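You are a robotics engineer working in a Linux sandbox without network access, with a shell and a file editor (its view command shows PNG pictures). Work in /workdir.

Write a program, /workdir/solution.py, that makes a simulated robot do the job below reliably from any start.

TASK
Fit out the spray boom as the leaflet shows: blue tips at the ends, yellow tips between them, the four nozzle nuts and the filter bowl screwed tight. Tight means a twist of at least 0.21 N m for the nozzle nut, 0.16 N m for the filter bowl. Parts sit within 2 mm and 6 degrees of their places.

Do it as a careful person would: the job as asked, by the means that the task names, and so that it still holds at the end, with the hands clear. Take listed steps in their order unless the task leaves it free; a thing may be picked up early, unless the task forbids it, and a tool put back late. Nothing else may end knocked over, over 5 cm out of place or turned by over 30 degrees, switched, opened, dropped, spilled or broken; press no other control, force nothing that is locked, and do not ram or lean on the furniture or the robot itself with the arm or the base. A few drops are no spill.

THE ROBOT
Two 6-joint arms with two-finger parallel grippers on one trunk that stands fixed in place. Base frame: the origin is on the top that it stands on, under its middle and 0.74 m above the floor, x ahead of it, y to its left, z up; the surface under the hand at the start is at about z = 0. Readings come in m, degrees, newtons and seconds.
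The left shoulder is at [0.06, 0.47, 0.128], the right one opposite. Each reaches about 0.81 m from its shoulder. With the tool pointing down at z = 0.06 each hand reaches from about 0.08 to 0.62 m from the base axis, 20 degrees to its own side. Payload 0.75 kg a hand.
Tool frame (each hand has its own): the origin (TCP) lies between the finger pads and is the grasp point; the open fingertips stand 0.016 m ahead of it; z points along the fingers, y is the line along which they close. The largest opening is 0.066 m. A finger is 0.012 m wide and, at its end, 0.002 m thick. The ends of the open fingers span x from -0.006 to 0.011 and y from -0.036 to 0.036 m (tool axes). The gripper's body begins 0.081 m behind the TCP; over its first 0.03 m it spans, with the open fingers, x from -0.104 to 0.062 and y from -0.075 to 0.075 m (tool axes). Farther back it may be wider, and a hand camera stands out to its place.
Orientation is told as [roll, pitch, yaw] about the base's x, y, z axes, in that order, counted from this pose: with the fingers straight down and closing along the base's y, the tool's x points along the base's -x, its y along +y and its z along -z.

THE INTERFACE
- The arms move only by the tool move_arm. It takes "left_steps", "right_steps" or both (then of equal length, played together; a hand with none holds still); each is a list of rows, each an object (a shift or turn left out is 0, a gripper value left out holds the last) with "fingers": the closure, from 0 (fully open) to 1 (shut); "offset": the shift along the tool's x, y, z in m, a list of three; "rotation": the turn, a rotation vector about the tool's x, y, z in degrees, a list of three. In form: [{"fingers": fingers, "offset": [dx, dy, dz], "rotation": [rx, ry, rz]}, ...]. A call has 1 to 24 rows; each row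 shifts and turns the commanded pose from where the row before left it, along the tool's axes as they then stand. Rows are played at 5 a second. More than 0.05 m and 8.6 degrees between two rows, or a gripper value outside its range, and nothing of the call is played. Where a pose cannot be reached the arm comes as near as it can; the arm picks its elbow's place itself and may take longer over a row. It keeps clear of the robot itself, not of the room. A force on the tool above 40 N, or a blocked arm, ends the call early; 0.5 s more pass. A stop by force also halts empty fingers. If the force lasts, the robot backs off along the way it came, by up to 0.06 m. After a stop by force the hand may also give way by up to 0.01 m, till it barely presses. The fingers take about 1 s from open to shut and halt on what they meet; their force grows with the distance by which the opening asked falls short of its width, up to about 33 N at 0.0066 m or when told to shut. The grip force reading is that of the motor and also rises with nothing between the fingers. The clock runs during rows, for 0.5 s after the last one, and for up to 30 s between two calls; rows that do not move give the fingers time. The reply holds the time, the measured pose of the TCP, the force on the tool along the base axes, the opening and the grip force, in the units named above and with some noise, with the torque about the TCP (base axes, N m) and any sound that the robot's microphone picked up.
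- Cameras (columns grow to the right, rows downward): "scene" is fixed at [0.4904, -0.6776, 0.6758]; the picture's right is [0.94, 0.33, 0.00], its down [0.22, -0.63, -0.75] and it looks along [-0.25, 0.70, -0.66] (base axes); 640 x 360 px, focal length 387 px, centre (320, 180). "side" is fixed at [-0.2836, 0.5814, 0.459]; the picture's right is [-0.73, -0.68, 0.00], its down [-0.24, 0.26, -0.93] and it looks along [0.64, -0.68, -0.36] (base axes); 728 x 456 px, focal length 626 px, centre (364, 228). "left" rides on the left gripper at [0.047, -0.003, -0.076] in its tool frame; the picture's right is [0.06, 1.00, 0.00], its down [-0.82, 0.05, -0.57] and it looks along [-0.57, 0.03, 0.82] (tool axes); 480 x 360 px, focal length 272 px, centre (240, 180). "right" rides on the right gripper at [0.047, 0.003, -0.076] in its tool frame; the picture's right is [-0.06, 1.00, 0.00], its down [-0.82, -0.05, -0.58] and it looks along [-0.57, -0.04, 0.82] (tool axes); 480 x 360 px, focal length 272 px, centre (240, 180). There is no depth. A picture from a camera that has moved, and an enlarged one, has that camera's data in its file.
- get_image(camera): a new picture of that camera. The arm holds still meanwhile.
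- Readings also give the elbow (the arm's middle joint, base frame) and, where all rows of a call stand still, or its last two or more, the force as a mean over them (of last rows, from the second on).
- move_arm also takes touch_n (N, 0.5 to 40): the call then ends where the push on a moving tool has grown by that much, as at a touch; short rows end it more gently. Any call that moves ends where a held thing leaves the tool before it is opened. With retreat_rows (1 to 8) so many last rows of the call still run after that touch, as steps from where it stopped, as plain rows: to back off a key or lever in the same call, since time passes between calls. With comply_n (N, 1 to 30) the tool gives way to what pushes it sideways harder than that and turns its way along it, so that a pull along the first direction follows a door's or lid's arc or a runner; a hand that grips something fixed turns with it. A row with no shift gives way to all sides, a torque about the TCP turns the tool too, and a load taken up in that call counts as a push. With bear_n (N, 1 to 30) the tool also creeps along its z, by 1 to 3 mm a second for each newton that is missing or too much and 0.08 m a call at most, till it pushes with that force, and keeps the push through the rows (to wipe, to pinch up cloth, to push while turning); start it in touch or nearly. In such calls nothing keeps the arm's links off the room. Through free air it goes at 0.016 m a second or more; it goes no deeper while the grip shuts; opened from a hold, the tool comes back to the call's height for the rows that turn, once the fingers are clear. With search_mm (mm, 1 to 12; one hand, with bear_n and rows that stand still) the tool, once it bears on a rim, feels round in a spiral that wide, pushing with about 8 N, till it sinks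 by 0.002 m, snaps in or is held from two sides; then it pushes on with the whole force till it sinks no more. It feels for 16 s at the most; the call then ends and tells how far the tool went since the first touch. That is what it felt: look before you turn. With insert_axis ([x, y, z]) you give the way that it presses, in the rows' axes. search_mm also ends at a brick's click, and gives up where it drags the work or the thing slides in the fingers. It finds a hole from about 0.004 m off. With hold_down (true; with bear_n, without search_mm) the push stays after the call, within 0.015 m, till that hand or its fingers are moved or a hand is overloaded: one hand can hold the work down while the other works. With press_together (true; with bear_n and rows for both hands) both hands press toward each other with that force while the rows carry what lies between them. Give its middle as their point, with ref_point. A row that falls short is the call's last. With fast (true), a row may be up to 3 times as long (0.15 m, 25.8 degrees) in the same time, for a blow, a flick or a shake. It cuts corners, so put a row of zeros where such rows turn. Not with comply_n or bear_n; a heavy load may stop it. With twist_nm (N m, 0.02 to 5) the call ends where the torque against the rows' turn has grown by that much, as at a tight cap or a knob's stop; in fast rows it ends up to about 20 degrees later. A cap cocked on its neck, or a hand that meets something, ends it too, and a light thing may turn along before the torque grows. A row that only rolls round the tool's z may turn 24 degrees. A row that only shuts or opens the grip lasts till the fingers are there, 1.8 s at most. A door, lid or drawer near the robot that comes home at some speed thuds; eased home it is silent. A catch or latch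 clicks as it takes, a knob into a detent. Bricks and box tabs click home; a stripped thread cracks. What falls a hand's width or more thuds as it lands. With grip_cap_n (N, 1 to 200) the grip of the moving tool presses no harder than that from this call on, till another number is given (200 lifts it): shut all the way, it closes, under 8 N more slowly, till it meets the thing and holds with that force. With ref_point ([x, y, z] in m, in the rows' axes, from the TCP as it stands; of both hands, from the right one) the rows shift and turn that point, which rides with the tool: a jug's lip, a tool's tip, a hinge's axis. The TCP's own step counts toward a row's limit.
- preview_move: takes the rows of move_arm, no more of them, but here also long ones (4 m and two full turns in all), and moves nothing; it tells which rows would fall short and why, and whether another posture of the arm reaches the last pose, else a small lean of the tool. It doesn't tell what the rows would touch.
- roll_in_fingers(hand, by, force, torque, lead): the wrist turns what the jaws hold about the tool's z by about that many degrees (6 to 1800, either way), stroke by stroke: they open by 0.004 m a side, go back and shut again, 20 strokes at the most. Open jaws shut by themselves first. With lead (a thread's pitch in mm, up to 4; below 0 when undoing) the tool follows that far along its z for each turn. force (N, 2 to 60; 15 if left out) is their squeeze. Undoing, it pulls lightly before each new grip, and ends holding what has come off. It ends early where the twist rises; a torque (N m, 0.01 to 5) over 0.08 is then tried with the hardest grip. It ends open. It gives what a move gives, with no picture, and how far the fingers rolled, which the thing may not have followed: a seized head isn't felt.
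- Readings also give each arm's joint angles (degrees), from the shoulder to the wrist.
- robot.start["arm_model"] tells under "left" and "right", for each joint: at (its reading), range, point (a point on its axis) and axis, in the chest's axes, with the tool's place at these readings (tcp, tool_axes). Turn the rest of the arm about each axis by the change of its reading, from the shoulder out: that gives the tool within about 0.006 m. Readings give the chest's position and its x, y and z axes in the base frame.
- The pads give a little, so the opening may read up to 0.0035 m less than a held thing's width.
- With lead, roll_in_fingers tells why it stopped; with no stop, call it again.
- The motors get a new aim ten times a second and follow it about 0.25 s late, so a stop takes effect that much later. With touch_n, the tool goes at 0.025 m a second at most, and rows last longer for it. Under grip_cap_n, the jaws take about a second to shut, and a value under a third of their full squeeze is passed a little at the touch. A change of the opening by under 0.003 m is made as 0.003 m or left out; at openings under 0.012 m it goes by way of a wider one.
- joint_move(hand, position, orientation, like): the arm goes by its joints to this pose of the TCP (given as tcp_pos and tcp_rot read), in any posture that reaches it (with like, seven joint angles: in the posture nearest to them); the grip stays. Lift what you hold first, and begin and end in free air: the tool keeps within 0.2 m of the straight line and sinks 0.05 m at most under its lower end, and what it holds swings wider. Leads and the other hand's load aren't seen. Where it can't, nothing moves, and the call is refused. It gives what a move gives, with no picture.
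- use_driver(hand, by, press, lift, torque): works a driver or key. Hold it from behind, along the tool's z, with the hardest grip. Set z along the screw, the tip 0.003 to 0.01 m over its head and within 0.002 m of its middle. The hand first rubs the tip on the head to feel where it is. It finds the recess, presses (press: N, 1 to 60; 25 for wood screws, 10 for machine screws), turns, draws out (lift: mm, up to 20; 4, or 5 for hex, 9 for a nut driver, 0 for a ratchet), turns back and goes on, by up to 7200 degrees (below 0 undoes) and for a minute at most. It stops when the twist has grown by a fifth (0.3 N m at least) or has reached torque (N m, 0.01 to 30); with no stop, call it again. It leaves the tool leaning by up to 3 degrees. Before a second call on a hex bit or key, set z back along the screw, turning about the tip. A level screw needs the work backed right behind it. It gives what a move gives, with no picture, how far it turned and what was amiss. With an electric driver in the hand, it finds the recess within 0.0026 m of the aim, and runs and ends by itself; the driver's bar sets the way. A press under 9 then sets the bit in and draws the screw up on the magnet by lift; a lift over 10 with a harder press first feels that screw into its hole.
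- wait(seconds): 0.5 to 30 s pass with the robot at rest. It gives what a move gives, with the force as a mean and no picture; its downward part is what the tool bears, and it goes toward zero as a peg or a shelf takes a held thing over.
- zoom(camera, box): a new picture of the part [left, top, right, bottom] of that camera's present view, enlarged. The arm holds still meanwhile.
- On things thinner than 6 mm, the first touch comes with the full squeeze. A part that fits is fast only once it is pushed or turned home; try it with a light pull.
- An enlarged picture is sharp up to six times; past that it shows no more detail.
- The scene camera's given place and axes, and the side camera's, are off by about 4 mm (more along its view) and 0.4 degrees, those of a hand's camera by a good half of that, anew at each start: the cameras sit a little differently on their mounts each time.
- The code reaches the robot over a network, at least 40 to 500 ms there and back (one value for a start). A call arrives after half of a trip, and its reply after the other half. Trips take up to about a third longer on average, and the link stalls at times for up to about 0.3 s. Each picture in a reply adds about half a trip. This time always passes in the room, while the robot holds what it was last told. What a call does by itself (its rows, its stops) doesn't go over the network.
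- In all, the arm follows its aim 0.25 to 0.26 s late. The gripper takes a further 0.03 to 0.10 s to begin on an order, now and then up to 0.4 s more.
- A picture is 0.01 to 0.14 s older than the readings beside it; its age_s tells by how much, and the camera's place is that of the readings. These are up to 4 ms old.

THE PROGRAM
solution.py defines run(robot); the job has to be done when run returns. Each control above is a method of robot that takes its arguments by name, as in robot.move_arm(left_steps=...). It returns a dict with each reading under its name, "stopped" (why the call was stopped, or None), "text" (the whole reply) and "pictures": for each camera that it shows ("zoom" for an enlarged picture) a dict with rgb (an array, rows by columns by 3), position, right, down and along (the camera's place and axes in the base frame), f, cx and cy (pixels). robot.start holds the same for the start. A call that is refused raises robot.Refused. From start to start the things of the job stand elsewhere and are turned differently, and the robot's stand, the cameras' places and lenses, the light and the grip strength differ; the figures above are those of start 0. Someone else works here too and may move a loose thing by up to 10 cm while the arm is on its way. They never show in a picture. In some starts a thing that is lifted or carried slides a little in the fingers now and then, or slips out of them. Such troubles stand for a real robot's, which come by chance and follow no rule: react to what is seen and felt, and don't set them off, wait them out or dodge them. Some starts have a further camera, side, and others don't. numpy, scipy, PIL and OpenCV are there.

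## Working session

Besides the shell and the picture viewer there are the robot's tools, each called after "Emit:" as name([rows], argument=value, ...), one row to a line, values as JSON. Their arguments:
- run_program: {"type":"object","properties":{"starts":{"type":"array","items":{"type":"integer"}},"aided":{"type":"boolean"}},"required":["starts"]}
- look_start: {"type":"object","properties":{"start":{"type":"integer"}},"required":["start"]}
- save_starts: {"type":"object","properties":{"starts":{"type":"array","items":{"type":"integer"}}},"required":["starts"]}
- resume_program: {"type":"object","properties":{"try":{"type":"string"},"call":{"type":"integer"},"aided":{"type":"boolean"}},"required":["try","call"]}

Start 0 reads:
clock: 0.0
left_tcp_pos: [0.3135, 0.1615, 0.2632]
left_tcp_rot: [0.6, 0.5, -0.2]
left_wrist_force: [-0.4, -0.2, 0.1]
left_torque: [0.08, -0.01, -0.01]
left_width: 0.0661
left_gripper_force: 0.1
left_joint angles: [50.6, 9.0, 0.0, 71.8, 0.1, 100.0, 50.3]
left_elbow: [0.1269, 0.388, 0.4151]
right_tcp_pos: [0.3382, -0.1004, 0.2323]
right_tcp_rot: [-0.7, 0.6, 0.2]
right_wrist_force: [-0.3, 1.3, -0.8]
right_torque: [0.01, -0.01, -0.03]
right_width: 0.0661
right_gripper_force: 0.1
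right_joint angles: [53.0, 22.5, 0.0, 57.9, 0.0, 100.5, 52.8]
right_elbow: [0.162, -0.3339, 0.382]
chest position: [-0.0001, -0.0001, 0.1281]
chest axes: [[1.0, -0.0004, 0.0], [0.0004, 1.0, 0.0], [0.0, 0.0, 1.0]]
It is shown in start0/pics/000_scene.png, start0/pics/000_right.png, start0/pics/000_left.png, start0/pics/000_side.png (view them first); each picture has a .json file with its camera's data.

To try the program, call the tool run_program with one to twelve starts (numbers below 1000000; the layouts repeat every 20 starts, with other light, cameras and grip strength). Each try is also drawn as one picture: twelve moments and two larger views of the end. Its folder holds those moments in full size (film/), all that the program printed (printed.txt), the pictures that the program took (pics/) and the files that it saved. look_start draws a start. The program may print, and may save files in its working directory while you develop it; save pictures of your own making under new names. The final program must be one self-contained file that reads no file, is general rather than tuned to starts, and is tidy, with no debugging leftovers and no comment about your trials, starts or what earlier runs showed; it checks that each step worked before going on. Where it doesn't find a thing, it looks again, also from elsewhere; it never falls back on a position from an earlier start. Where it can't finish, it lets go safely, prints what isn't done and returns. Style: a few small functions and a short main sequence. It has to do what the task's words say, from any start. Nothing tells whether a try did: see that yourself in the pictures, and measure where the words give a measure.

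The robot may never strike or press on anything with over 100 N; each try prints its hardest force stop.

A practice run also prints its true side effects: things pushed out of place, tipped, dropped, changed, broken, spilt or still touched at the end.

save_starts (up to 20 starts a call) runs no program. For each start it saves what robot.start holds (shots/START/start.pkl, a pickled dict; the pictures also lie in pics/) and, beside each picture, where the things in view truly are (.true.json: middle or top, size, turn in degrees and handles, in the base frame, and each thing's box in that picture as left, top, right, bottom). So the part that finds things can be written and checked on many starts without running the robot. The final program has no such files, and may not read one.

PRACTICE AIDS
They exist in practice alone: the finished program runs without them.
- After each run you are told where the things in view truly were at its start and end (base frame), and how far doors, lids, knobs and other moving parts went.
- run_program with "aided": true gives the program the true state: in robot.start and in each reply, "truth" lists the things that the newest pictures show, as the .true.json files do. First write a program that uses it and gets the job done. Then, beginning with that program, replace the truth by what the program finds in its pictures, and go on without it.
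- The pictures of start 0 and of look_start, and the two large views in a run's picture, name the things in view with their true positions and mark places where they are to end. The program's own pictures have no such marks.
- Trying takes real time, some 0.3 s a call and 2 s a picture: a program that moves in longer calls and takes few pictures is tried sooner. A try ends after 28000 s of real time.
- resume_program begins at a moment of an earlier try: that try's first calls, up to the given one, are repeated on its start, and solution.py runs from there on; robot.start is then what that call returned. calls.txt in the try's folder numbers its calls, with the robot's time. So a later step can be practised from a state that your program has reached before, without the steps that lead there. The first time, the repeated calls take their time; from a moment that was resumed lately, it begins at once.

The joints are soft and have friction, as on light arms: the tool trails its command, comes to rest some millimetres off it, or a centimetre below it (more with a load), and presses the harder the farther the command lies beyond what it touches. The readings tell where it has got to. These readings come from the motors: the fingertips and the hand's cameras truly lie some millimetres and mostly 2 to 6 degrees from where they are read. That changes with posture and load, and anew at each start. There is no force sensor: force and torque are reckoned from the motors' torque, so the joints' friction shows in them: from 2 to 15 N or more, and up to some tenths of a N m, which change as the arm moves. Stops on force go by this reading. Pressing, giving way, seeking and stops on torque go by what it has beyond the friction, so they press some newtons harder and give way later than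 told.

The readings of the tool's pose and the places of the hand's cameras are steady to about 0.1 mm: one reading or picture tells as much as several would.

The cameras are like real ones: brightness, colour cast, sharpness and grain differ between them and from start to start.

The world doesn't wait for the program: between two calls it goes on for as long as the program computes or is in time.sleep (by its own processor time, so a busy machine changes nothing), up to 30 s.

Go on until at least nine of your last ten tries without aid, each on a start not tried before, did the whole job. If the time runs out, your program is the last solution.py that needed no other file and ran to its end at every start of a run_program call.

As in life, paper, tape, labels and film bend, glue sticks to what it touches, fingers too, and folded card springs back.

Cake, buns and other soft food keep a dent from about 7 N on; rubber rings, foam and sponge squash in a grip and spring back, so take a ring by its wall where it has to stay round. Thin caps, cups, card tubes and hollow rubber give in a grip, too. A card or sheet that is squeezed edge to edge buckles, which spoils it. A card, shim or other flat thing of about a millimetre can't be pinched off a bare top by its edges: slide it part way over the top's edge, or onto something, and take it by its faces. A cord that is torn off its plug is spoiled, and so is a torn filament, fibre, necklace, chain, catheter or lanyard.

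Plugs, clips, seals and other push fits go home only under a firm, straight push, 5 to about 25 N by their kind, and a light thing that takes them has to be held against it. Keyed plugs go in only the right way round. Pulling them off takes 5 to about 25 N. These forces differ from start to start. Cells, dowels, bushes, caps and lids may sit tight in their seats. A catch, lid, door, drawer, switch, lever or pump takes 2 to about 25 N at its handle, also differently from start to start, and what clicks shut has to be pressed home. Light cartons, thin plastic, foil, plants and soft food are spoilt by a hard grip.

```bash
cd /workdir; ls -laR . | head -50; nproc; free -g; python3 -c "import numpy, scipy, cv2, PIL; print(numpy.__version__, scipy.__version__, cv2.__version__, PIL.__version__)"; for f in start0/pics/*.json; do echo $f; cat $f; echo; done
```

```text
.:
total 16
drwxr-xr-x  4 agent agent 4096 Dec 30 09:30 .
drwxr-xr-x 22 root  root  4096 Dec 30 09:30 ..
drwxr-xr-x  2 agent agent 4096 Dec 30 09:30 pics
drwxr-xr-x  3 agent agent 4096 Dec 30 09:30 start0

./pics:
total 8
drwxr-xr-x 2 agent agent 4096 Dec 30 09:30 .
drwxr-xr-x 4 agent agent 4096 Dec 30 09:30 ..

./start0:
total 12
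drwxr-xr-x 3 agent agent 4096 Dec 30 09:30 .
drwxr-xr-x 4 agent agent 4096 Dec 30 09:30 ..
drwxr-xr-x 2 agent agent 4096 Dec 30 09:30 pics

./start0/pics:
total 1364
drwxr-xr-x 2 agent agent   4096 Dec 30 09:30 .
drwxr-xr-x 3 agent agent   4096 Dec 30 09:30 ..
-rw-r--r-- 1 agent agent    197 Jan  1  1970 000_left.json
-rw-r--r-- 1 agent agent 218412 Jan  1  1970 000_left.png
-rw-r--r-- 1 agent agent    200 Jan  1  1970 000_right.json
-rw-r--r-- 1 agent agent 258146 Jan  1  1970 000_right.png
-rw-r--r-- 1 agent agent    197 Jan  1  1970 000_scene.json
-rw-r--r-- 1 agent agent 342337 Jan  1  1970 000_scene.png
-rw-r--r-- 1 agent agent    198 Jan  1  1970 000_side.json
-rw-r--r-- 1 agent agent 541366 Jan  1  1970 000_side.png
2
               total        used        free      shared  buff/cache   available
Mem:               3           0           3           0           0           3
Swap:              0           0           0
2.3.5 1.16.1 4.12.0 12.3.0
start0/pics/000_left.json
{"position": [0.2674, 0.1581, 0.3394], "right": [-0.0572, 0.9983, 0.0111], "down": [0.8226, 0.0408, 0.5672], "along": [0.5658, 0.0415, -0.8235], "f": 271.7, "cx": 240.0, "cy": 180.0, "age_s": 0.03}
start0/pics/000_right.json
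{"position": [0.2917, -0.0971, 0.3073], "right": [0.0552, 0.9984, -0.0133], "down": [0.8229, -0.038, 0.5671], "along": [0.5656, -0.0422, -0.8236], "f": 271.7, "cx": 240.0, "cy": 180.0, "age_s": 0.032}
start0/pics/000_scene.json
{"position": [0.4904, -0.6776, 0.6758], "right": [0.9423, 0.3349, 0.0], "down": [0.2225, -0.6261, -0.7473], "along": [-0.2503, 0.7042, -0.6644], "f": 387.0, "cx": 320.0, "cy": 180.0, "age_s": 0.04}
start0/pics/000_side.json
{"position": [-0.2836, 0.5814, 0.459], "right": [-0.7297, -0.6837, 0.0], "down": [-0.2446, 0.261, -0.9338], "along": [0.6385, -0.6815, -0.3577], "f": 626.4, "cx": 364.0, "cy": 228.0, "age_s": 0.018}
```

View /workdir/start0/pics/000_scene.png

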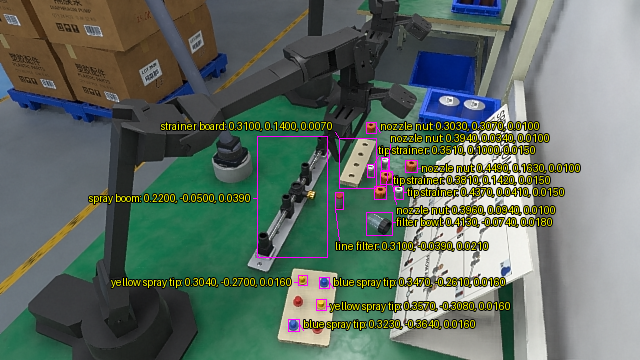

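View /workdir/start0/pics/000_right.png

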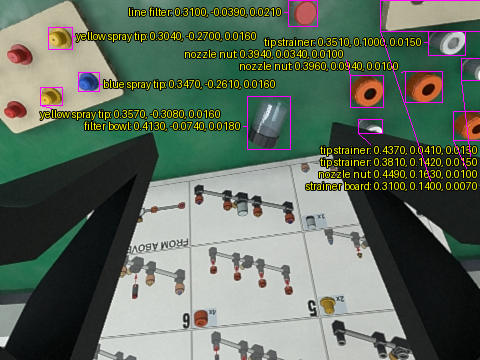

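View /workdir/start0/pics/000_left.png

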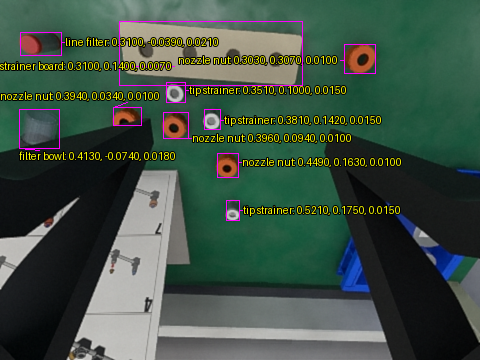

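View /workdir/start0/pics/000_side.png

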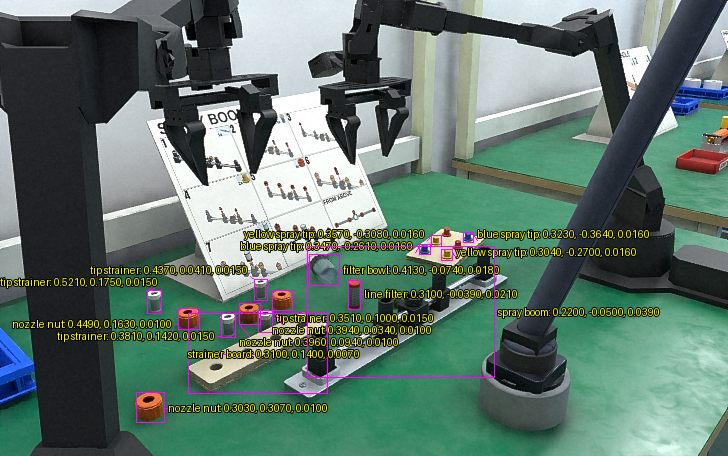

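Emit:
save_starts(starts=[0,1,2,3,4,5,6,7,8,9,10,11,12,13,14,15,16,17,18,19])

```text
shots/0: start.pkl, pics/000_scene.true.json, pics/000_right.true.json, pics/000_left.true.json, pics/000_side.true.json
shots/1: start.pkl, pics/000_scene.true.json, pics/000_right.true.json, pics/000_left.true.json, pics/000_side.true.json
shots/2: start.pkl, pics/000_scene.true.json, pics/000_right.true.json, pics/000_left.true.json, pics/000_side.true.json
shots/3: start.pkl, pics/000_scene.true.json, pics/000_right.true.json, pics/000_left.true.json, pics/000_side.true.json
shots/4: start.pkl, pics/000_scene.true.json, pics/000_right.true.json, pics/000_left.true.json, pics/000_side.true.json
shots/5: start.pkl, pics/000_scene.true.json, pics/000_right.true.json, pics/000_left.true.json, pics/000_side.true.json
shots/6: start.pkl, pics/000_scene.true.json, pics/000_right.true.json, pics/000_left.true.json, pics/000_side.true.json
shots/7: start.pkl, pics/000_scene.true.json, pics/000_right.true.json, pics/000_left.true.json, pics/000_side.true.json
shots/8: start.pkl, pics/000_scene.true.json, pics/000_right.true.json, pics/000_left.true.json, pics/000_side.true.json
shots/9: start.pkl, pics/000_scene.true.json, pics/000_right.true.json, pics/000_left.true.json, pics/000_side.true.json
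shots/10: start.pkl, pics/000_scene.true.json, pics/000_right.true.json, pics/000_left.true.json, pics/000_side.true.json
shots/11: start.pkl, pics/000_scene.true.json, pics/000_right.true.json, pics/000_left.true.json, pics/000_side.true.json
shots/12: start.pkl, pics/000_scene.true.json, pics/000_right.true.json, pics/000_left.true.json, pics/000_side.true.json
shots/13: start.pkl, pics/000_scene.true.json, pics/000_right.true.json, pics/000_left.true.json, pics/000_side.true.json
shots/14: start.pkl, pics/000_scene.true.json, pics/000_right.true.json, pics/000_left.true.json, pics/000_side.true.json
shots/15: start.pkl, pics/000_scene.true.json, pics/000_right.true.json, pics/000_left.true.json, pics/000_side.true.json
shots/16: start.pkl, pics/000_scene.true.json, pics/000_right.true.json, pics/000_left.true.json, pics/000_side.true.json
shots/17: start.pkl, pics/000_scene.true.json, pics/000_right.true.json, pics/000_left.true.json, pics/000_side.true.json
shots/18: start.pkl, pics/000_scene.true.json, pics/000_right.true.json, pics/000_left.true.json, pics/000_side.true.json
shots/19: start.pkl, pics/000_scene.true.json, pics/000_right.true.json, pics/000_left.true.json, pics/000_side.true.json
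```

```bash
cd /workdir; ls shots/0 shots/0/pics; cat shots/0/pics/000_scene.true.json; echo; python3 -c "
import pickle
s=pickle.load(open('shots/0/start.pkl','rb'))
for k,v in s.items():
    if k=='pictures':
        for c,p in v.items(): print(c,{a:(b if a!='rgb' else b.shape) for a,b in p.items()})
    else: print(k,':',v)
"
```

```text
shots/0:
pics
start.pkl

shots/0/pics:
000_left.json
000_left.png
000_left.true.json
000_right.json
000_right.png
000_right.true.json
000_scene.json
000_scene.png
000_scene.true.json
000_side.json
000_side.png
000_side.true.json
{"time_s": 0.0, "things": [{"name": "tip strainer", "centre": [0.521, 0.175, 0.015], "size": [0.019, 0.019, 0.03], "yaw": 32.0, "tilt": 0, "foot_top_z": [0.0, 0.03]}, {"name": "blue spray tip", "centre": [0.323, -0.364, 0.016], "size": [0.019, 0.019, 0.019], "yaw": -79.0, "tilt": 0, "foot_top_z": [0.006, 0.025], "box": [288, 319, 299, 331]}, {"name": "tip strainer", "centre": [0.351, 0.1, 0.015], "size": [0.019, 0.019, 0.03], "yaw": -24.0, "tilt": 0, "foot_top_z": [0.0, 0.03], "box": [367, 164, 374, 177]}, {"name": "yellow spray tip", "centre": [0.304, -0.27, 0.016], "size": [0.019, 0.019, 0.019], "yaw": -78.0, "tilt": 0, "foot_top_z": [0.006, 0.025], "box": [298, 275, 307, 285]}, {"name": "tip strainer", "centre": [0.437, 0.041, 0.015], "size": [0.019, 0.019, 0.03], "yaw": 9.0, "tilt": 0, "foot_top_z": [0.0, 0.03], "box": [394, 186, 403, 199]}, {"name": "yellow spray tip", "centre": [0.357, -0.308, 0.016], "size": [0.019, 0.019, 0.019], "yaw": -76.0, "tilt": 0, "foot_top_z": [0.006, 0.025], "box": [316, 299, 326, 310]}, {"name": "tip strainer", "centre": [0.381, 0.142, 0.015], "size": [0.019, 0.019, 0.03], "yaw": 130.0, "tilt": 0, "foot_top_z": [0.0, 0.03], "box": [381, 157, 389, 170]}, {"name": "blue spray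 tip", "centre": [0.347, -0.261, 0.016], "size": [0.019, 0.019, 0.019], "yaw": -81.0, "tilt": 0, "foot_top_z": [0.006, 0.025], "box": [319, 277, 329, 288]}, {"name": "line filter", "centre": [0.31, -0.039, 0.021], "size": [0.018, 0.018, 0.042], "yaw": -129.0, "tilt": 0, "foot_top_z": [0.0, 0.042], "box": [335, 192, 343, 209]}, {"name": "nozzle nut", "centre": [0.303, 0.307, 0.01], "size": [0.029, 0.029, 0.02], "yaw": -105.0, "tilt": 0, "foot_top_z": [0.0, 0.02], "box": [366, 122, 376, 133]}, {"name": "nozzle nut", "centre": [0.449, 0.163, 0.01], "size": [0.029, 0.029, 0.02], "yaw": -73.0, "tilt": 0, "foot_top_z": [0.0, 0.02], "box": [405, 160, 417, 172]}, {"name": "nozzle nut", "centre": [0.396, 0.094, 0.01], "size": [0.029, 0.029, 0.02], "yaw": -81.0, "tilt": 0, "foot_top_z": [0.0, 0.02], "box": [380, 171, 392, 184]}, {"name": "nozzle nut", "centre": [0.394, 0.034, 0.01], "size": [0.029, 0.029, 0.02], "yaw": -85.0, "tilt": 0, "foot_top_z": [0.0, 0.02], "box": [374, 186, 386, 199]}, {"name": "filter bowl", "centre": [0.413, -0.074, 0.018], "size": [0.036, 0.036, 0.049], "yaw": 156.0, "tilt": 92, "foot_top_z": [-0.001, 0.036], "box": [366, 212, 392, 235]}, {"name": "spray boom", "centre": [0.22, -0.05, 0.039], "size": [0.386, 0.062, 0.058], "yaw": -90.0, "tilt": 0, "foot_top_z": [0.01, 0.068], "box": [257, 136, 327, 257]}, {"name": "strainer board", "centre": [0.31, 0.14, 0.007], "size": [0.196, 0.052, 0.014], "yaw": -90.0, "tilt": 0, "foot_top_z": [0.0, 0.014], "box": [339, 138, 376, 188]}]}
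stopped : None
text : clock: 0.0
left_tcp_pos: [0.3135, 0.1615, 0.2632]
left_tcp_rot: [0.6, 0.5, -0.2]
left_wrist_force: [-0.4, -0.2, 0.1]
left_torque: [0.08, -0.01, -0.01]
left_width: 0.0661
left_gripper_force: 0.1
left_joint angles: [50.6, 9.0, 0.0, 71.8, 0.1, 100.0, 50.3]
left_elbow: [0.1269, 0.388, 0.4151]
right_tcp_pos: [0.3382, -0.1004, 0.2323]
right_tcp_rot: [-0.7, 0.6, 0.2]
right_wrist_force: [-0.3, 1.3, -0.8]
right_torque: [0.01, -0.01, -0.03]
right_width: 0.0661
right_gripper_force: 0.1
right_joint angles: [53.0, 22.5, 0.0, 57.9, 0.0, 100.5, 52.8]
right_elbow: [0.162, -0.3339, 0.382]
chest position: [-0.0001, -0.0001, 0.1281]
chest axes: [[1.0, -0.0004, 0.0], [0.0004, 1.0, 0.0], [0.0, 0.0, 1.0]]
clock : 0.0
left_tcp_pos : [0.3135, 0.1615, 0.2632]
left_tcp_rot : [0.6, 0.5, -0.2]
left_wrist_force : [-0.4, -0.2, 0.1]
left_torque : [0.08, -0.01, -0.01]
left_width : 0.0661
left_gripper_force : 0.1
left_joint angles : [50.6, 9.0, 0.0, 71.8, 0.1, 100.0, 50.3]
left_elbow : [0.1269, 0.388, 0.4151]
right_tcp_pos : [0.3382, -0.1004, 0.2323]
right_tcp_rot : [-0.7, 0.6, 0.2]
right_wrist_force : [-0.3, 1.3, -0.8]
right_torque : [0.01, -0.01, -0.03]
right_width : 0.0661
right_gripper_force : 0.1
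right_joint angles : [53.0, 22.5, 0.0, 57.9, 0.0, 100.5, 52.8]
right_elbow : [0.162, -0.3339, 0.382]
chest position : [-0.0001, -0.0001, 0.1281]
chest axes : [[1.0, -0.0004, 0.0], [0.0004, 1.0, 0.0], [0.0, 0.0, 1.0]]
scene {'position': array([ 0.4904, -0.6776,  0.6758]), 'right': array([0.9423, 0.3349, 0.    ]), 'down': array([ 0.2225, -0.6261, -0.7473]), 'along': array([-0.2503,  0.7042, -0.6644]), 'f': 387.0, 'cx': 320.0, 'cy': 180.0, 'age_s': 0.04, 'rgb': (360, 640, 3)}
right {'position': array([ 0.2917, -0.0971,  0.3073]), 'right': array([ 0.0552,  0.9984, -0.0133]), 'down': array([ 0.8229, -0.038 ,  0.5671]), 'along': array([ 0.5656, -0.0422, -0.8236]), 'f': 271.7, 'cx': 240.0, 'cy': 180.0, 'age_s': 0.032, 'rgb': (360, 480, 3)}
left {'position': array([0.2674, 0.1581, 0.3394]), 'right': array([-0.0572,  0.9983,  0.0111]), 'down': array([0.8226, 0.0408, 0.5672]), 'along': array([ 0.5658,  0.0415, -0.8235]), 'f': 271.7, 'cx': 240.0, 'cy': 180.0, 'age_s': 0.03, 'rgb': (360, 480, 3)}
side {'position': array([-0.2836,  0.5814,  0.459 ]), 'right': array([-0.7297, -0.6837,  0.    ]), 'down': array([-0.2446,  0.261 , -0.9338]), 'along': array([ 0.6385, -0.6815, -0.3577]), 'f': 626.4, 'cx': 364.0, 'cy': 228.0, 'age_s': 0.018, 'rgb': (456, 728, 3)}
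arm_model : {'left': {'at': [50.57, 9.04, 0.0, 71.79, 0.08, 100.0, 50.33], 'range': [[-175.0, 175.0], [-104.0, 70.0], [0.0, 0.0], [2.0, 178.0], [-175.0, 175.0], [-105.0, 126.0], [-175.0, 175.0]], 'point': [[0.06, 0.47, -0.048], [0.06, 0.47, 0.0], [0.06, 0.47, 0.0], [0.1273, 0.3882, 0.287], [0.2527, 0.2357, 0.3188], [0.3154, 0.1594, 0.3347], [0.3143, 0.1605, 0.23]], 'axis': [[0.0, 0.0, -1.0], [0.7724, 0.6351, 0.0], [0.0, 0.0, 0.0], [0.7724, 0.6351, 0.0], [-0.627, 0.7625, -0.1593], [0.7725, 0.635, -0.0013], [0.0103, -0.0105, 0.9999]], 'slides': [False, False, False, False, False, False, False], 'tcp': [0.3134, 0.1615, 0.135], 'tool_axes': [[-0.9999, 0.0035, 0.0095], [0.0036, 0.9999, 0.0104], [-0.0095, 0.0105, -0.9999]]}, 'right': {'at': [53.01, 22.55, 0.0, 57.91, 0.03, 100.5, 52.77], 'range': [[-175.0, 175.0], [-104.0, 70.0], [0.0, 0.0], [2.0, 178.0], [-175.0, 175.0], [-105.0, 126.0], [-175.0, 175.0]], 'point': [[0.06, -0.47, -0.048], [0.06, -0.47, 0.0], [0.06, -0.47, 0.0], [0.1623, -0.3342, 0.2543], [0.281, -0.1766, 0.2874], [0.3403, -0.0979, 0.304], [0.3392, -0.0992, 0.1993]], 'axis': [[0.0, 0.0, 1.0], [-0.7988, 0.6016, 0.0], [0.0, 0.0, 0.0], [-0.7988, 0.6016, 0.0], [0.5933, 0.7877, 0.1658], [-0.7988, 0.6015, 0.0005], [-0.0104, -0.0131, -0.9999]], 'slides': [False, False, False, False, False, False, False], 'tcp': [0.3383, -0.1005, 0.1043], 'tool_axes': [[-0.9999, -0.0035, 0.0097], [-0.0036, 0.9999, -0.013], [-0.0096, -0.0131, -0.9999]]}}
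```

```bash
cd /workdir; mkdir -p v; python3 -c "
import pickle, numpy as np, cv2
for g in range(2):
  ims=[]
  for i in range(g*10,g*10+10):
    s=pickle.load(open(f'shots/{i}/start.pkl','rb'))
    im=s['pictures']['scene']['rgb'][:,:,::-1].copy()
    print(i,list(s['pictures']),im.shape,s['pictures']['scene']['position'],s['pictures']['scene']['f'])
    cv2.putText(im,str(i),(10,30),0,1,(0,255,255),2)
    ims.append(im)
  ims+= [ims[0]*0]*2
  cv2.imwrite(f'v/scenes{g}.png',np.vstack([np.hstack(ims[r*3:r*3+3]) for r in range(4)]))
"
```

```text
0 ['scene', 'right', 'left', 'side'] (360, 640, 3) [ 0.4904 -0.6776  0.6758] 387.0
1 ['scene', 'right', 'left', 'side'] (360, 640, 3) [-0.3033 -0.4707  0.6804] 494.5
2 ['scene', 'right', 'left', 'side'] (360, 640, 3) [-0.2834 -0.5306  0.7147] 458.3
3 ['scene', 'right', 'left', 'side'] (360, 640, 3) [-0.3394  0.5746  0.6024] 479.4
4 ['scene', 'right', 'left', 'side'] (360, 640, 3) [-0.2672  0.5096  0.6965] 494.5
5 ['scene', 'right', 'left', 'side'] (360, 640, 3) [-0.274  -0.3971  0.8179] 494.5
6 ['scene', 'right', 'left', 'side'] (360, 640, 3) [-0.2163  0.5272  0.8292] 494.5
7 ['scene', 'right', 'left', 'side'] (360, 640, 3) [-0.1236  0.4066  0.8717] 448.7
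8 ['scene', 'right', 'left', 'side'] (360, 640, 3) [ 0.3898 -0.6473  0.7413] 370.8
9 ['scene', 'right', 'left', 'side'] (360, 640, 3) [-0.4494 -0.6299  0.6489] 485.1
10 ['scene', 'right', 'left', 'side'] (360, 640, 3) [-0.1453  0.3402  0.8992] 489.9
11 ['scene', 'right', 'left', 'side'] (360, 640, 3) [ 0.5271 -0.6592  0.7383] 415.0
12 ['scene', 'right', 'left', 'side'] (360, 640, 3) [-0.1475  0.4329  0.8211] 494.5
13 ['scene', 'right', 'left', 'side'] (360, 640, 3) [-0.4489  0.5339  0.6868] 494.5
14 ['scene', 'right', 'left', 'side'] (360, 640, 3) [-0.2749 -0.4317  0.9953] 494.5
15 ['scene', 'right', 'left', 'side'] (360, 640, 3) [-0.1161 -0.7823  0.3911] 494.5
16 ['scene', 'right', 'left', 'side'] (360, 640, 3) [0.0964 0.847  0.6049] 489.8
17 ['scene', 'right', 'left', 'side'] (360, 640, 3) [-0.2727  0.4691  0.7236] 494.5
18 ['scene', 'right', 'left', 'side'] (360, 640, 3) [-0.2698 -0.6084  0.6468] 477.6
19 ['scene', 'right', 'left', 'side'] (360, 640, 3) [-0.1684 -0.5967  0.9132] 494.5
```

View /workdir/v/scenes0.png

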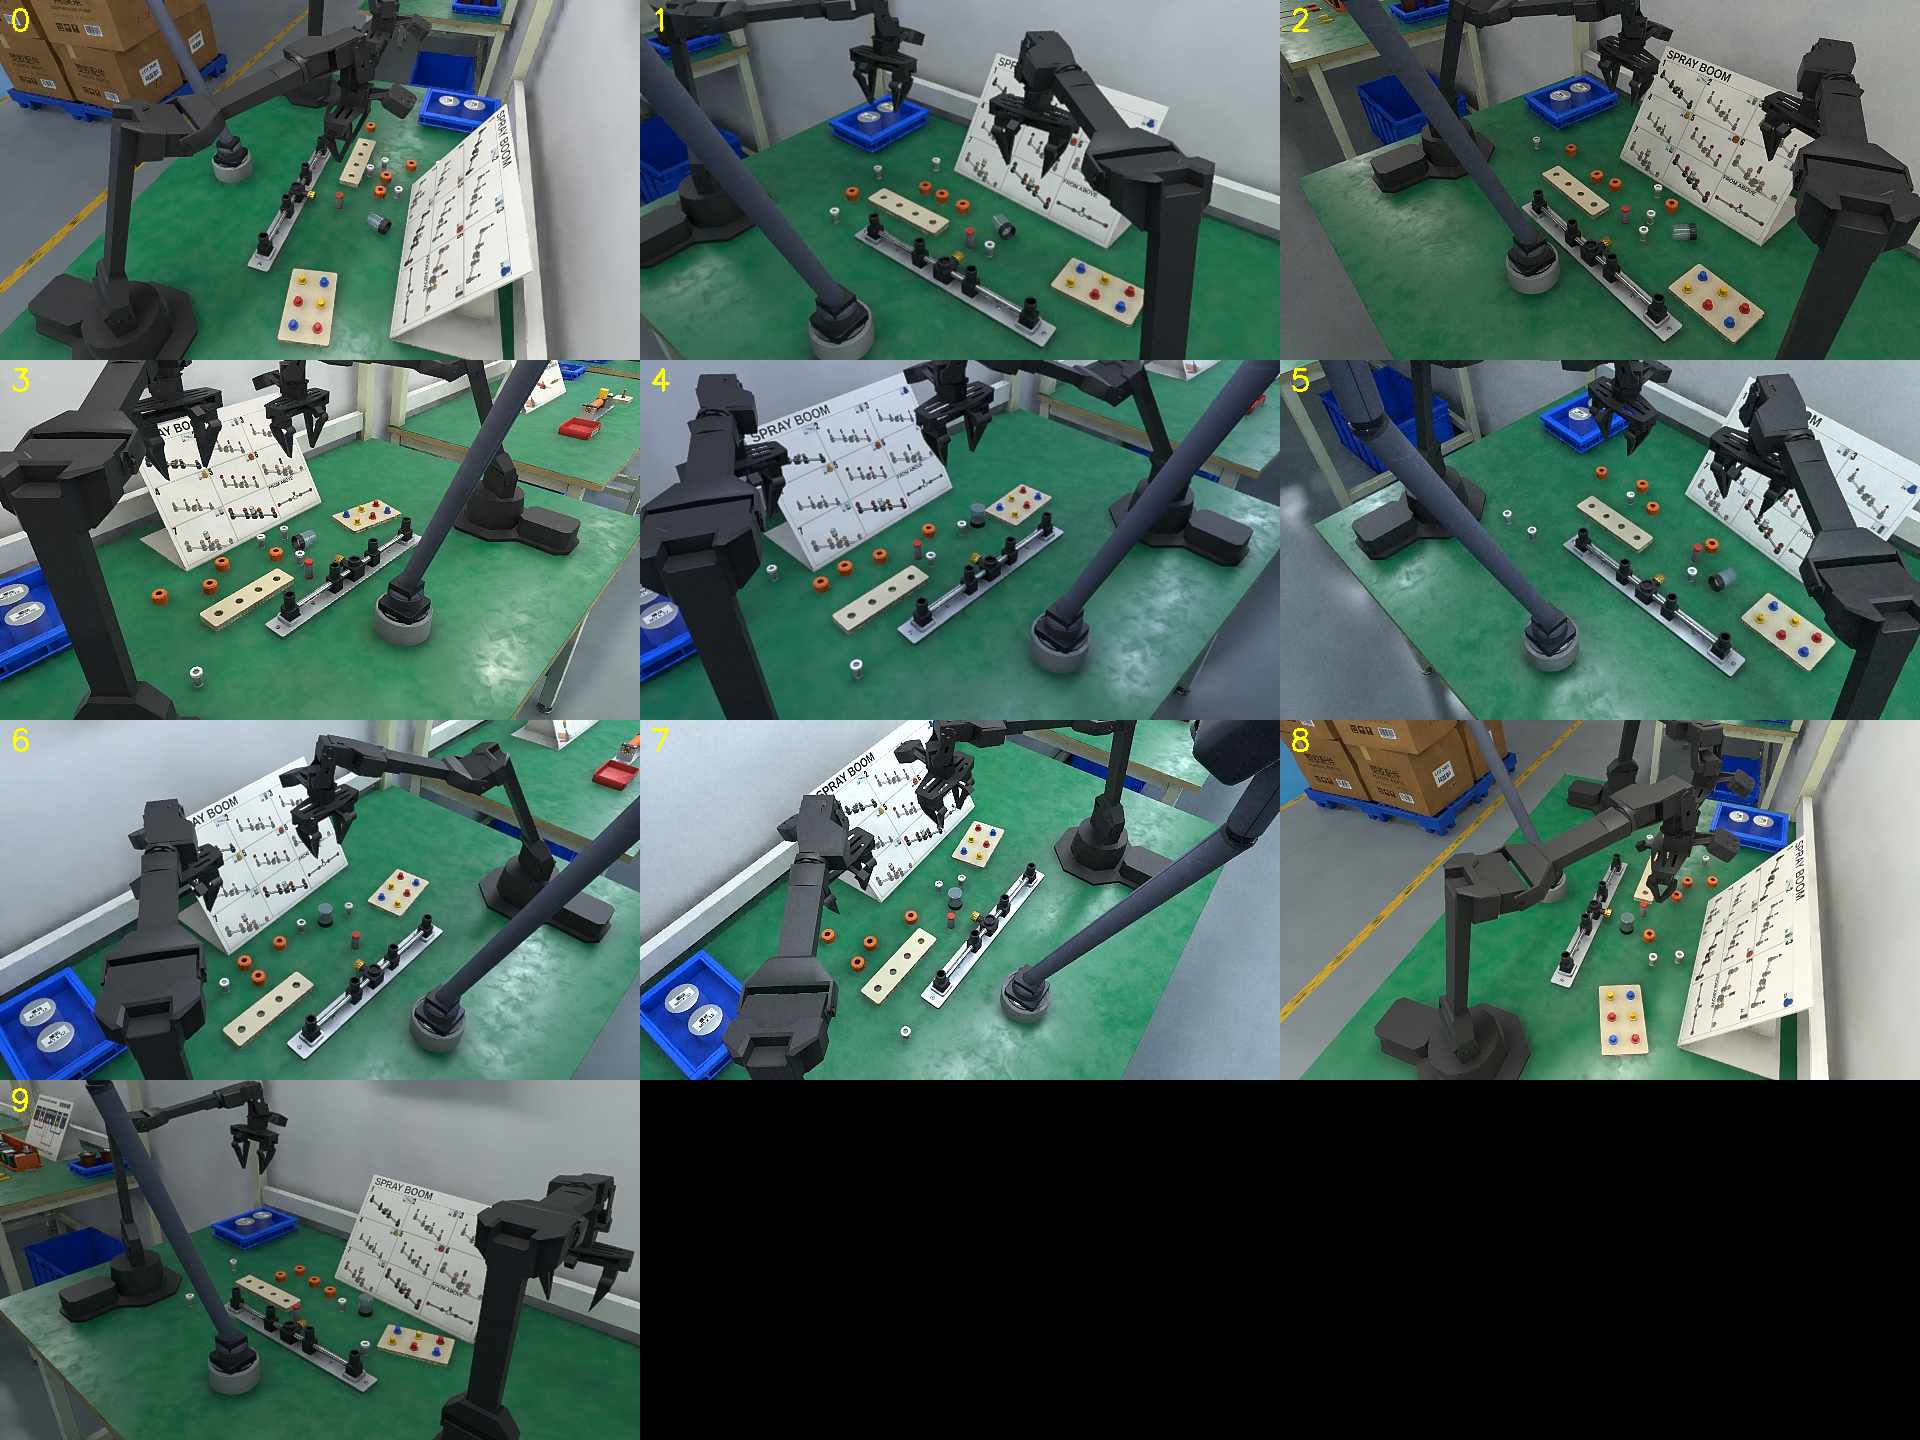

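```bash
cd /workdir; python3 -c "
import json,glob,pickle
for i in range(20):
    d={}
    for f in glob.glob(f'shots/{i}/pics/*.true.json'):
        for t in json.load(open(f))['things']:
            d[(t['name'],tuple(t['centre']))]=t
    s=pickle.load(open(f'shots/{i}/start.pkl','rb'))
    print('---',i,s['left_tcp_pos'],s['right_tcp_pos'],s['chest position'])
    ab={'tip strainer':'S','blue spray tip':'B','yellow spray tip':'Y','line filter':'F','nozzle nut':'N','filter bowl':'W','spray boom':'BOOM','strainer board':'SB'}
    print(' '.join(f\"{ab.get(k[0],k[0])}({k[1][0]*1000:.0f},{k[1][1]*1000:.0f}\"+(f',z{k[1][2]*1000:.0f},t{t[\"tilt\"]},y{t[\"yaw\"]:.0f}' if t['tilt'] or k[0] in('spray boom','filter bowl','strainer board') else '')+')' for k,t in sorted(d.items())))
"
```

```text
--- 0 [0.3135, 0.1615, 0.2632] [0.3382, -0.1004, 0.2323] [-0.0001, -0.0001, 0.1281]
B(323,-364) B(347,-261) W(413,-74,z18,t92,y156) F(310,-39) N(303,307) N(394,34) N(396,94) N(449,163) BOOM(220,-50,z39,t0,y-90) SB(310,140,z7,t0,y-90) S(351,100) S(381,142) S(437,41) S(521,175) Y(304,-270) Y(357,-308)
--- 1 [0.3519, 0.2236, 0.2336] [0.3289, -0.1277, 0.2326] [-0.0001, -0.0002, 0.1279]
B(333,-340) B(375,-244) W(386,-60,z18,t92,y63) F(310,-30) N(278,281) N(395,52) N(397,113) N(398,164) BOOM(220,-50,z39,t0,y-90) SB(310,140,z7,t0,y-90) S(197,246) S(312,-77) S(372,292) S(486,203) Y(331,-244) Y(376,-292)
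--- 2 [0.333, 0.1142, 0.2325] [0.3841, -0.2611, 0.2337] [-0.0, -0.0, 0.128]
B(193,-322) B(236,-226) W(295,-125,z18,t92,y142) leaflet(486,-34) F(234,-9) N(282,143) N(295,91) N(303,274) N(343,-47) SB(210,140,z7,t0,y-90) S(228,-73) S(249,353) S(275,-48) S(350,4) Y(192,-226) Y(236,-274)
--- 3 [0.2817, 0.214, 0.3054] [0.3402, -0.0924, 0.2322] [-0.0001, 0.0, 0.128]
B(263,-311) B(326,-227) W(317,-70,z18,t92,y-98) leaflet(526,-39) F(227,7) N(329,6) N(341,173) N(385,110) N(385,259) BOOM(170,-50,z39,t0,y-90) S(159,328) S(274,-13) S(375,-62) S(386,-1) Y(283,-218) Y(316,-274)
--- 4 [0.4142, 0.2978, 0.2332] [0.2852, -0.0447, 0.2652] [0.0002, 0.0, 0.128]
B(305,-336) B(342,-237) W(347,-166,z25,t0,y-106) F(356,9) N(398,-60) N(406,71) N(421,205) N(427,144) screw tin(513,464) BOOM(220,-50,z39,t0,y-90) S(203,276) S(318,6) S(348,-114) S(513,257) Y(298,-240) Y(345,-285)
--- 5 [0.3198, 0.1478, 0.2334] [0.3226, -0.1418, 0.2591] [-0.0002, 0.0, 0.128]
B(314,-339) B(363,-245) W(345,-137,z18,t92,y-14) F(361,-56) N(407,106) N(409,-62) N(414,282) N(449,176) BOOM(220,-50,z39,t0,y-90) SB(310,140,z7,t0,y-90) S(145,318) S(151,238) S(310,-83) S(391,163) Y(319,-243) Y(361,-293)
--- 6 [0.3753, 0.2509, 0.2332] [0.3471, -0.0633, 0.2314] [0.0001, 0.0001, 0.1281]
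B(273,-312) B(302,-211) W(351,-63,z25,t0,y-113) leaflet(538,-45) F(249,-53) N(331,158) N(372,62) N(384,152) N(424,322) SB(260,190,z7,t0,y-90) S(330,-122) S(362,221) S(365,303) S(371,-5) Y(259,-217) Y(309,-258)
--- 7 [0.3317, 0.1197, 0.2328] [0.3123, -0.1631, 0.2334] [0.0, -0.0, 0.1281]
B(318,-367) B(342,-265) W(264,-118,z25,t0,y-59) leaflet(514,-222) F(234,-62) N(320,-21) N(335,143) N(349,88) N(440,130) SB(260,90,z7,t0,y-90) S(148,203) S(287,-176) S(307,257) S(320,-128) Y(299,-273) Y(352,-312)
--- 8 [0.3323, 0.1177, 0.2326] [0.331, -0.1222, 0.2331] [0.0001, -0.0, 0.1281]
B(307,-352) B(311,-246) W(247,-64,z25,t0,y-73) leaflet(525,-108) F(272,-1) N(308,-72) N(343,85) N(360,151) N(427,175) SB(260,140,z7,t0,y-90) S(212,297) S(334,-142) S(390,-115) S(394,253) Y(271,-263) Y(329,-291)
--- 9 [0.3914, 0.3671, 0.2799] [0.3956, -0.4694, 0.2034] [-0.0, -0.0001, 0.1279]
B(326,-266) B(337,-161) W(361,-52,z25,t0,y-105) F(228,51) N(338,221) N(367,67) N(379,133) N(398,207) red spray tip(367,-252) screw tin(463,514) S(97,293) S(233,-148) S(290,362) S(333,-1) Y(295,-175) Y(352,-207)
--- 10 [0.3134, 0.1621, 0.2339] [0.3303, -0.1235, 0.233] [0.0003, 0.0001, 0.1282]
B(295,-338) B(337,-241) W(395,-121,z18,t92,y92) F(344,-76) N(392,78) N(418,13) N(433,140) N(500,237) BOOM(220,-50,z39,t0,y-90) SB(320,135,z7,t0,y-97) S(212,182) S(227,303) S(282,-116) S(311,64) Y(293,-242) Y(338,-289)
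--- 11 [0.3135, 0.1622, 0.2332] [0.2828, -0.0574, 0.2661] [0.0001, -0.0, 0.1281]
B(354,-370) B(391,-271) W(379,-140,z18,t92,y78) F(380,-59) N(295,261) N(453,137) N(459,45) N(465,-24) BOOM(270,-100,z39,t0,y-90) SB(360,90,z7,t0,y-90) S(385,266) S(458,236) S(466,-134) S(505,212) Y(347,-274) Y(395,-319)
--- 12 [0.353, 0.2227, 0.2336] [0.2765, -0.0803, 0.272] [0.0001, 0.0, 0.1281]
B(337,-325) B(371,-225) W(240,-174,z25,t0,y-101) F(298,-161) N(345,210) N(346,41) N(350,-128) N(398,105) BOOM(170,-100,z39,t0,y-90) SB(260,90,z7,t0,y-90) S(250,238) S(271,-47) S(288,287) S(313,118) Y(327,-230) Y(376,-273)
--- 13 [0.3792, 0.3621, 0.2969] [0.3957, -0.4703, 0.2036] [-0.0, -0.0001, 0.1281]
B(215,-289) B(298,-224) W(189,-65,z25,t0,y-108) F(226,-118) N(253,292) N(284,94) N(350,148) N(354,38) red spray tip(255,-309) screw tin(413,464) S(82,220) S(244,-47) S(292,173) S(383,236) Y(259,-204) Y(276,-266)
--- 14 [0.2595, 0.3282, 0.3524] [0.3951, -0.471, 0.2033] [0.0001, 0.0001, 0.1278]
B(256,-198) B(299,-102) W(288,54,z18,t92,y35) F(212,-23) N(274,272) N(290,206) N(299,120) N(335,435) red spray tip(300,-198) SB(210,240,z7,t0,y-90) S(232,131) S(282,350) S(322,253) S(329,293) Y(255,-102) Y(299,-150)
--- 15 [0.3274, 0.1314, 0.2325] [0.3244, -0.1388, 0.2334] [-0.0, -0.0001, 0.128]
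B(371,-392) B(414,-296) W(379,-181,z18,t92,y19) F(337,-91) N(336,326) N(437,69) N(461,-65) N(492,125) BOOM(270,-100,z39,t0,y-90) SB(360,90,z7,t0,y-90) S(206,149) S(410,-62) S(473,-170) S(572,134) Y(370,-296) Y(415,-344)
--- 16 [0.2985, 0.2929, 0.3244] [0.2884, -0.0106, 0.2314] [-0.0, 0.0002, 0.1281]
B(250,-190) B(326,-117) W(356,37,z25,t0,y-76) F(236,47) N(256,-29) N(339,198) N(385,306) N(472,248) red spray tip(268,-145) BOOM(170,50,z39,t0,y-90) S(64,211) S(332,274) S(333,136) S(434,377) Y(285,-100) Y(309,-161)
--- 17 [0.3269, 0.1319, 0.2765] [0.3105, -0.1669, 0.234] [-0.0001, 0.0001, 0.1281]
B(339,-353) B(343,-248) W(360,-121,z18,t92,y131) F(315,-40) N(251,-106) N(345,183) N(396,98) N(401,-15) red spray tip(321,-309) BOOM(170,-100,z39,t0,y-90) S(81,97) S(228,15) S(345,276) S(396,-181) Y(303,-264) Y(362,-292)
--- 18 [0.3338, 0.1119, 0.2323] [0.2631, -0.1179, 0.287] [0.0001, 0.0, 0.128]
B(208,-314) B(242,-214) W(248,-130,z18,t92,y-60) leaflet(493,-43) F(214,-14) N(290,108) N(299,178) N(304,18) N(329,229) SB(210,140,z7,t0,y-90) S(54,194) S(302,347) S(345,-67) S(353,72) Y(198,-218) Y(247,-262)
--- 19 [0.2755, 0.3145, 0.3413] [0.3958, -0.4707, 0.2034] [0.0001, -0.0001, 0.1281]
B(307,-281) B(307,-176) W(304,-60,z18,t92,y-179) F(297,42) N(329,148) N(338,92) N(348,235) N(443,237) red spray tip(287,-238) red spray tip(347,-263) S(67,243) S(245,15) S(251,-105) S(366,334) Y(267,-194) Y(327,-219)
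```

```bash
cd /workdir; cat > solution.py <<'E'
import numpy as np, cv2, time
def sv(n,p): cv2.imwrite(n+'.png',p['rgb'][:,:,::-1])
def run(robot):
    print([a for a in dir(robot) if not a.startswith('__')])
    def z(n,cam,box):
        r=robot.zoom(camera=cam,box=box); p=r['pictures']['zoom']; sv(n,p)
        print(n,{k:(v.shape if k=='rgb' else v) for k,v in p.items()}, list(r))
        return r
    r=z('leaf','scene',[330,85,510,265])
    print(r['text'])
    z('leaf1','scene',[345,100,445,170])
    z('leaf2','scene',[400,110,500,180])
    z('leaf3','scene',[335,145,435,215])
    z('leaf4','scene',[390,160,490,230])
    z('leaf5','scene',[330,175,430,245])
    z('leaf6','scene',[390,195,490,265])
    z('boom1','scene',[220,200,330,270])
    z('boom2','scene',[290,230,390,320])
    z('tips','scene',[370,235,460,295])
    z('parts','scene',[270,180,380,245])
E
```

```text
(no output)
```

Emit:
run_program(starts=[9], aided=true)

```text
start 9: the program ran to its end; ended at 2 s after 11 calls; force stops 0; side effects: none; picture: runs/002_start9/film.png
truly, at the start (base frame, m): tip strainer middle [0.097, 0.293, 0.015], turned 124.0 degrees; blue spray tip middle [0.326, -0.266, 0.016], turned -72.0 degrees; tip strainer middle [0.333, -0.001, 0.015], turned 116.0 degrees; yellow spray tip middle [0.295, -0.175, 0.016], turned -71.0 degrees; tip strainer middle [0.233, -0.148, 0.015], turned -173.0 degrees; yellow spray tip middle [0.352, -0.207, 0.016], turned -69.0 degrees; tip strainer middle [0.29, 0.362, 0.015], turned 40.0 degrees; blue spray tip middle [0.337, -0.161, 0.016], turned -74.0 degrees; line filter middle [0.228, 0.051, 0.021], turned -176.0 degrees; nozzle nut middle [0.398, 0.207, 0.01], turned -82.0 degrees; nozzle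 nut middle [0.338, 0.221, 0.01], turned -114.0 degrees; nozzle nut middle [0.379, 0.133, 0.01], turned -31.0 degrees; nozzle nut middle [0.367, 0.067, 0.01], turned 57.0 degrees; filter bowl middle [0.361, -0.052, 0.025], turned -105.0 degrees; red spray tip middle [0.367, -0.252, 0.016], turned -71.0 degrees; screw tin middle [0.463, 0.514, 0.032], turned -87.0 degrees
truly, at the end (base frame, m): tip strainer middle [0.097, 0.293, 0.015], turned 124.0 degrees; blue spray tip middle [0.326, -0.266, 0.016], turned -72.0 degrees; tip strainer middle [0.333, -0.001, 0.015], turned 116.0 degrees; yellow spray tip middle [0.295, -0.175, 0.016], turned -71.0 degrees; tip strainer middle [0.233, -0.148, 0.015], turned -173.0 degrees; yellow spray tip middle [0.352, -0.207, 0.016], turned -69.0 degrees; tip strainer middle [0.29, 0.362, 0.015], turned 40.0 degrees; blue spray tip middle [0.337, -0.161, 0.016], turned -74.0 degrees; line filter middle [0.228, 0.051, 0.021], turned -176.0 degrees; nozzle nut middle [0.398, 0.207, 0.01], turned -82.0 degrees; nozzle nut middle [0.338, 0.221, 0.01], turned -114.0 degrees; nozzle nut middle [0.379, 0.133, 0.01], turned -31.0 degrees; nozzle nut middle [0.367, 0.067, 0.01], turned 57.0 degrees; filter bowl middle [0.361, -0.052, 0.025], turned -105.0 degrees; red spray tip middle [0.367, -0.252, 0.016], turned -71.0 degrees; screw tin middle [0.463, 0.514, 0.032], turned -87.0 degrees
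ures']
leaf4 {'position': array([-0.4494, -0.6299,  0.6489]), 'right': array([ 0.6713, -0.7412,  0.    ]), 'down': array([-0.3357, -0.304 , -0.8916]), 'along': array([ 0.6608,  0.5985, -0.4529]), 'f': 2495.0, 'cx': -297.1, 'cy': 102.9, 'age_s': 0.075, 'rgb': (360, 640, 3)} ['stopped', 'text', '5.14 times; it has an f, cx and cy of its own', 'truth', 'pictures']
leaf5 {'position': array([-0.4494, -0.6299,  0.6489]), 'right': array([ 0.6713, -0.7412,  0.    ]), 'down': array([-0.3357, -0.304 , -0.8916]), 'along': array([ 0.6608,  0.5985, -0.4529]), 'f': 2495.0, 'cx': 11.4, 'cy': 25.7, 'age_s': 0.095, 'rgb': (360, 640, 3)} ['stopped', 'text', '5.14 times; it has an f, cx and cy of its own', 'truth', 'pictures']
leaf6 {'position': array([-0.4494, -0.6299,  0.6489]), 'right': array([ 0.6713, -0.7412,  0.    ]), 'down': array([-0.3357, -0.304 , -0.8916]), 'along': array([ 0.6608,  0.5985, -0.4529]), 'f': 2495.0, 'cx': -297.1, 'cy': -77.1, 'age_s': 0.084, 'rgb': (360, 640, 3)} ['stopped', 'text', '5.14 times; it has an f, cx and cy of its own', 'truth', 'pictures']
boom1 {'position': array([-0.4494, -0.6299,  0.6489]), 'right': array([ 0.6713, -0.7412,  0.    ]), 'down': array([-0.3357, -0.304 , -0.8916]), 'along': array([ 0.6608,  0.5985, -0.4529]), 'f': 2495.0, 'cx': 551.4, 'cy': -102.9, 'age_s': 0.094, 'rgb': (360, 640, 3)} ['stopped', 'text', '5.14 times; it has an f, cx and cy of its own', 'truth', 'pictures']
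boom2 {'position': array([-0.4494, -0.6299,  0.6489]), 'right': array([ 0.6713, -0.7412,  0.    ]), 'down': array([-0.3357, -0.304 , -0.8916]), 'along': array([ 0.6608,  0.5985, -0.4529]), 'f': 1940.5, 'cx': 240.0, 'cy': -200.0, 'age_s': 0.104, 'rgb': (360, 640, 3)} ['stopped', 'text', '4.00 times; it has an f, cx and cy of its own', 'truth', 'pictures']
tips {'position': array([-0.4494, -0.6299,  0.6489]), 'right': array([ 0.6713, -0.7412,  0.    ]), 'down': array([-0.3357, -0.304 , -0.8916]), 'along': array([ 0.6608,  0.5985, -0.4529]), 'f': 2910.8, 'cx': -250.0, 'cy': -330.0, 'age_s': 0.047, 'rgb': (360, 640, 3)} ['stopped', 'text', '6.00 times; it has an f, cx and cy of its own', 'truth', 'pictures']
parts {'position': array([-0.4494, -0.6299,  0.6489]), 'right': array([ 0.6713, -0.7412,  0.    ]), 'down': array([-0.3357, -0.304 , -0.8916]), 'along': array([ 0.6608,  0.5985, -0.4529]), 'f': 2686.9, 'cx': 292.3, 'cy': 0.0, 'age_s': 0.057, 'rgb': (360, 640, 3)} ['stopped', 'text', '5.54 times; it has an f, cx and cy of its own', 'truth', 'pictures']
```

```bash
cd /workdir; ls runs/002_start9 runs/002_start9/*/; head -c 1500 runs/002_start9/printed.txt; cat runs/002_start9/calls.txt; cat > tile.py <<'E'
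import sys,cv2,numpy as np
out=sys.argv[1]; n=int(sys.argv[2]); fs=sys.argv[3:]
ims=[cv2.imread(f) for f in fs]
h=max(i.shape[0] for i in ims); w=max(i.shape[1] for i in ims)
T=np.zeros(((len(ims)+n-1)//n*h,n*w,3),np.uint8)
for k,(i,f) in enumerate(zip(ims,fs)):
    i=i.copy(); cv2.putText(i,f.split('/')[-1][:-4],(4,14),0,0.45,(0,255,255),1)
    T[k//n*h:k//n*h+i.shape[0],k%n*w:k%n*w+i.shape[1]]=i
cv2.imwrite(out,T)
E
cd runs/002_start9; python3 ../../tile.py ../../v/a.png 2 leaf[1-6].png;  python3 ../../tile.py ../../v/b.png 2 boom*.png tips.png parts.png
```

```text
runs/002_start9:
boom1.png
boom2.png
calls.txt
film
film.png
leaf.png
leaf1.png
leaf2.png
leaf3.png
leaf4.png
leaf5.png
leaf6.png
parts.png
pics
printed.txt
solution.py
tips.png

runs/002_start9/film/:
00_0s.png
01_0s.png
02_0s.png
03_0s.png
04_0s.png
05_0s.png
06_2s.png
07_2s.png
08_2s.png
09_2s.png
10_2s.png
11_2s.png

runs/002_start9/pics/:
000_left.json
000_left.png
000_right.json
000_right.png
000_scene.json
000_scene.png
000_side.json
000_side.png
001_zoom.json
001_zoom.png
002_zoom.json
002_zoom.png
003_zoom.json
003_zoom.png
004_zoom.json
004_zoom.png
005_zoom.json
005_zoom.png
006_zoom.json
006_zoom.png
007_zoom.json
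007_zoom.png
008_zoom.json
008_zoom.png
009_zoom.json
009_zoom.png
010_zoom.json
010_zoom.png
011_zoom.json
011_zoom.png
['Refused', '_answer', '_n', 'start']
leaf {'position': array([-0.4494, -0.6299,  0.6489]), 'right': array([ 0.6713, -0.7412,  0.    ]), 'down': array([-0.3357, -0.304 , -0.8916]), 'along': array([ 0.6608,  0.5985, -0.4529]), 'f': 970.3, 'cx': 120.0, 'cy': 190.0, 'age_s': 0.055, 'rgb': (360, 640, 3)} ['stopped', 'text', '2.00 times; it has an f, cx and cy of its own', 'truth', 'pictures']
2.00 times; it has an f, cx and cy of its own
leaf1 {'position': array([-0.4494, -0.6299,  0.6489]), 'right': array([ 0.6713, -0.7412,  0.    ]), 'down': array([-0.3357, -0.304 , -0.8916]), 'along': array([ 0.6608,  0.5985, -0.4529]), 'f': 2495.0, 'cx': -65.7, 'cy': 411.4, 'age_s': 0.065, 'rgb': (360, 640, 3)} ['stopped', 'text', '5.14 times; it has an f, cx and cy of its own', 'truth', 'pictures']
leaf2 {'position': array([-0.4494, -0.6299,  0.6489]), 'right': array([ 0.6713, -0.7412,  0.    ]), 'down': array([-0.3357, -0.304 , -0.8916]), 'along': array([ 0.6608,  0.5985, -0.4529]), 'f': 2495.0, 'cx': -348.6, 'cy': 360.0, 'age_s': 0.065, 'rgb': (360, 640, 3)} ['stopped', 'text', '5.14 times; it has an f, cx and cy of its own', 'truth', 'pictures']
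leaf3 {'position': array([-0.4494, -0.6299,  0.6489]), 'right': array([ 0.6713, -0.7412,  0.    ]), 'down': array([-0.3357, -0.304 , -0.8916]), 'along': array([ 0.6608,  0.5985, -0.4529]), 'f': 2495.0, 'cx': -14.3, 'cy': 180.0, 'age_s': 0.075, 'rgb': (360, 640, 3)} ['stopped', 'text', '5.14 times; it has an f, cx and cy of its own', 'truth', 'pict1 0.1 s zoom
2 0.3 s zoom
3 0.5 s zoom
4 0.7 s zoom
5 0.9 s zoom
6 1.1 s zoom
7 1.3 s zoom
8 1.5 s zoom
9 1.8 s zoom
10 2.0 s zoom
11 2.2 s zoom
```

View /workdir/v/a.png

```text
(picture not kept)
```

View /workdir/v/b.png

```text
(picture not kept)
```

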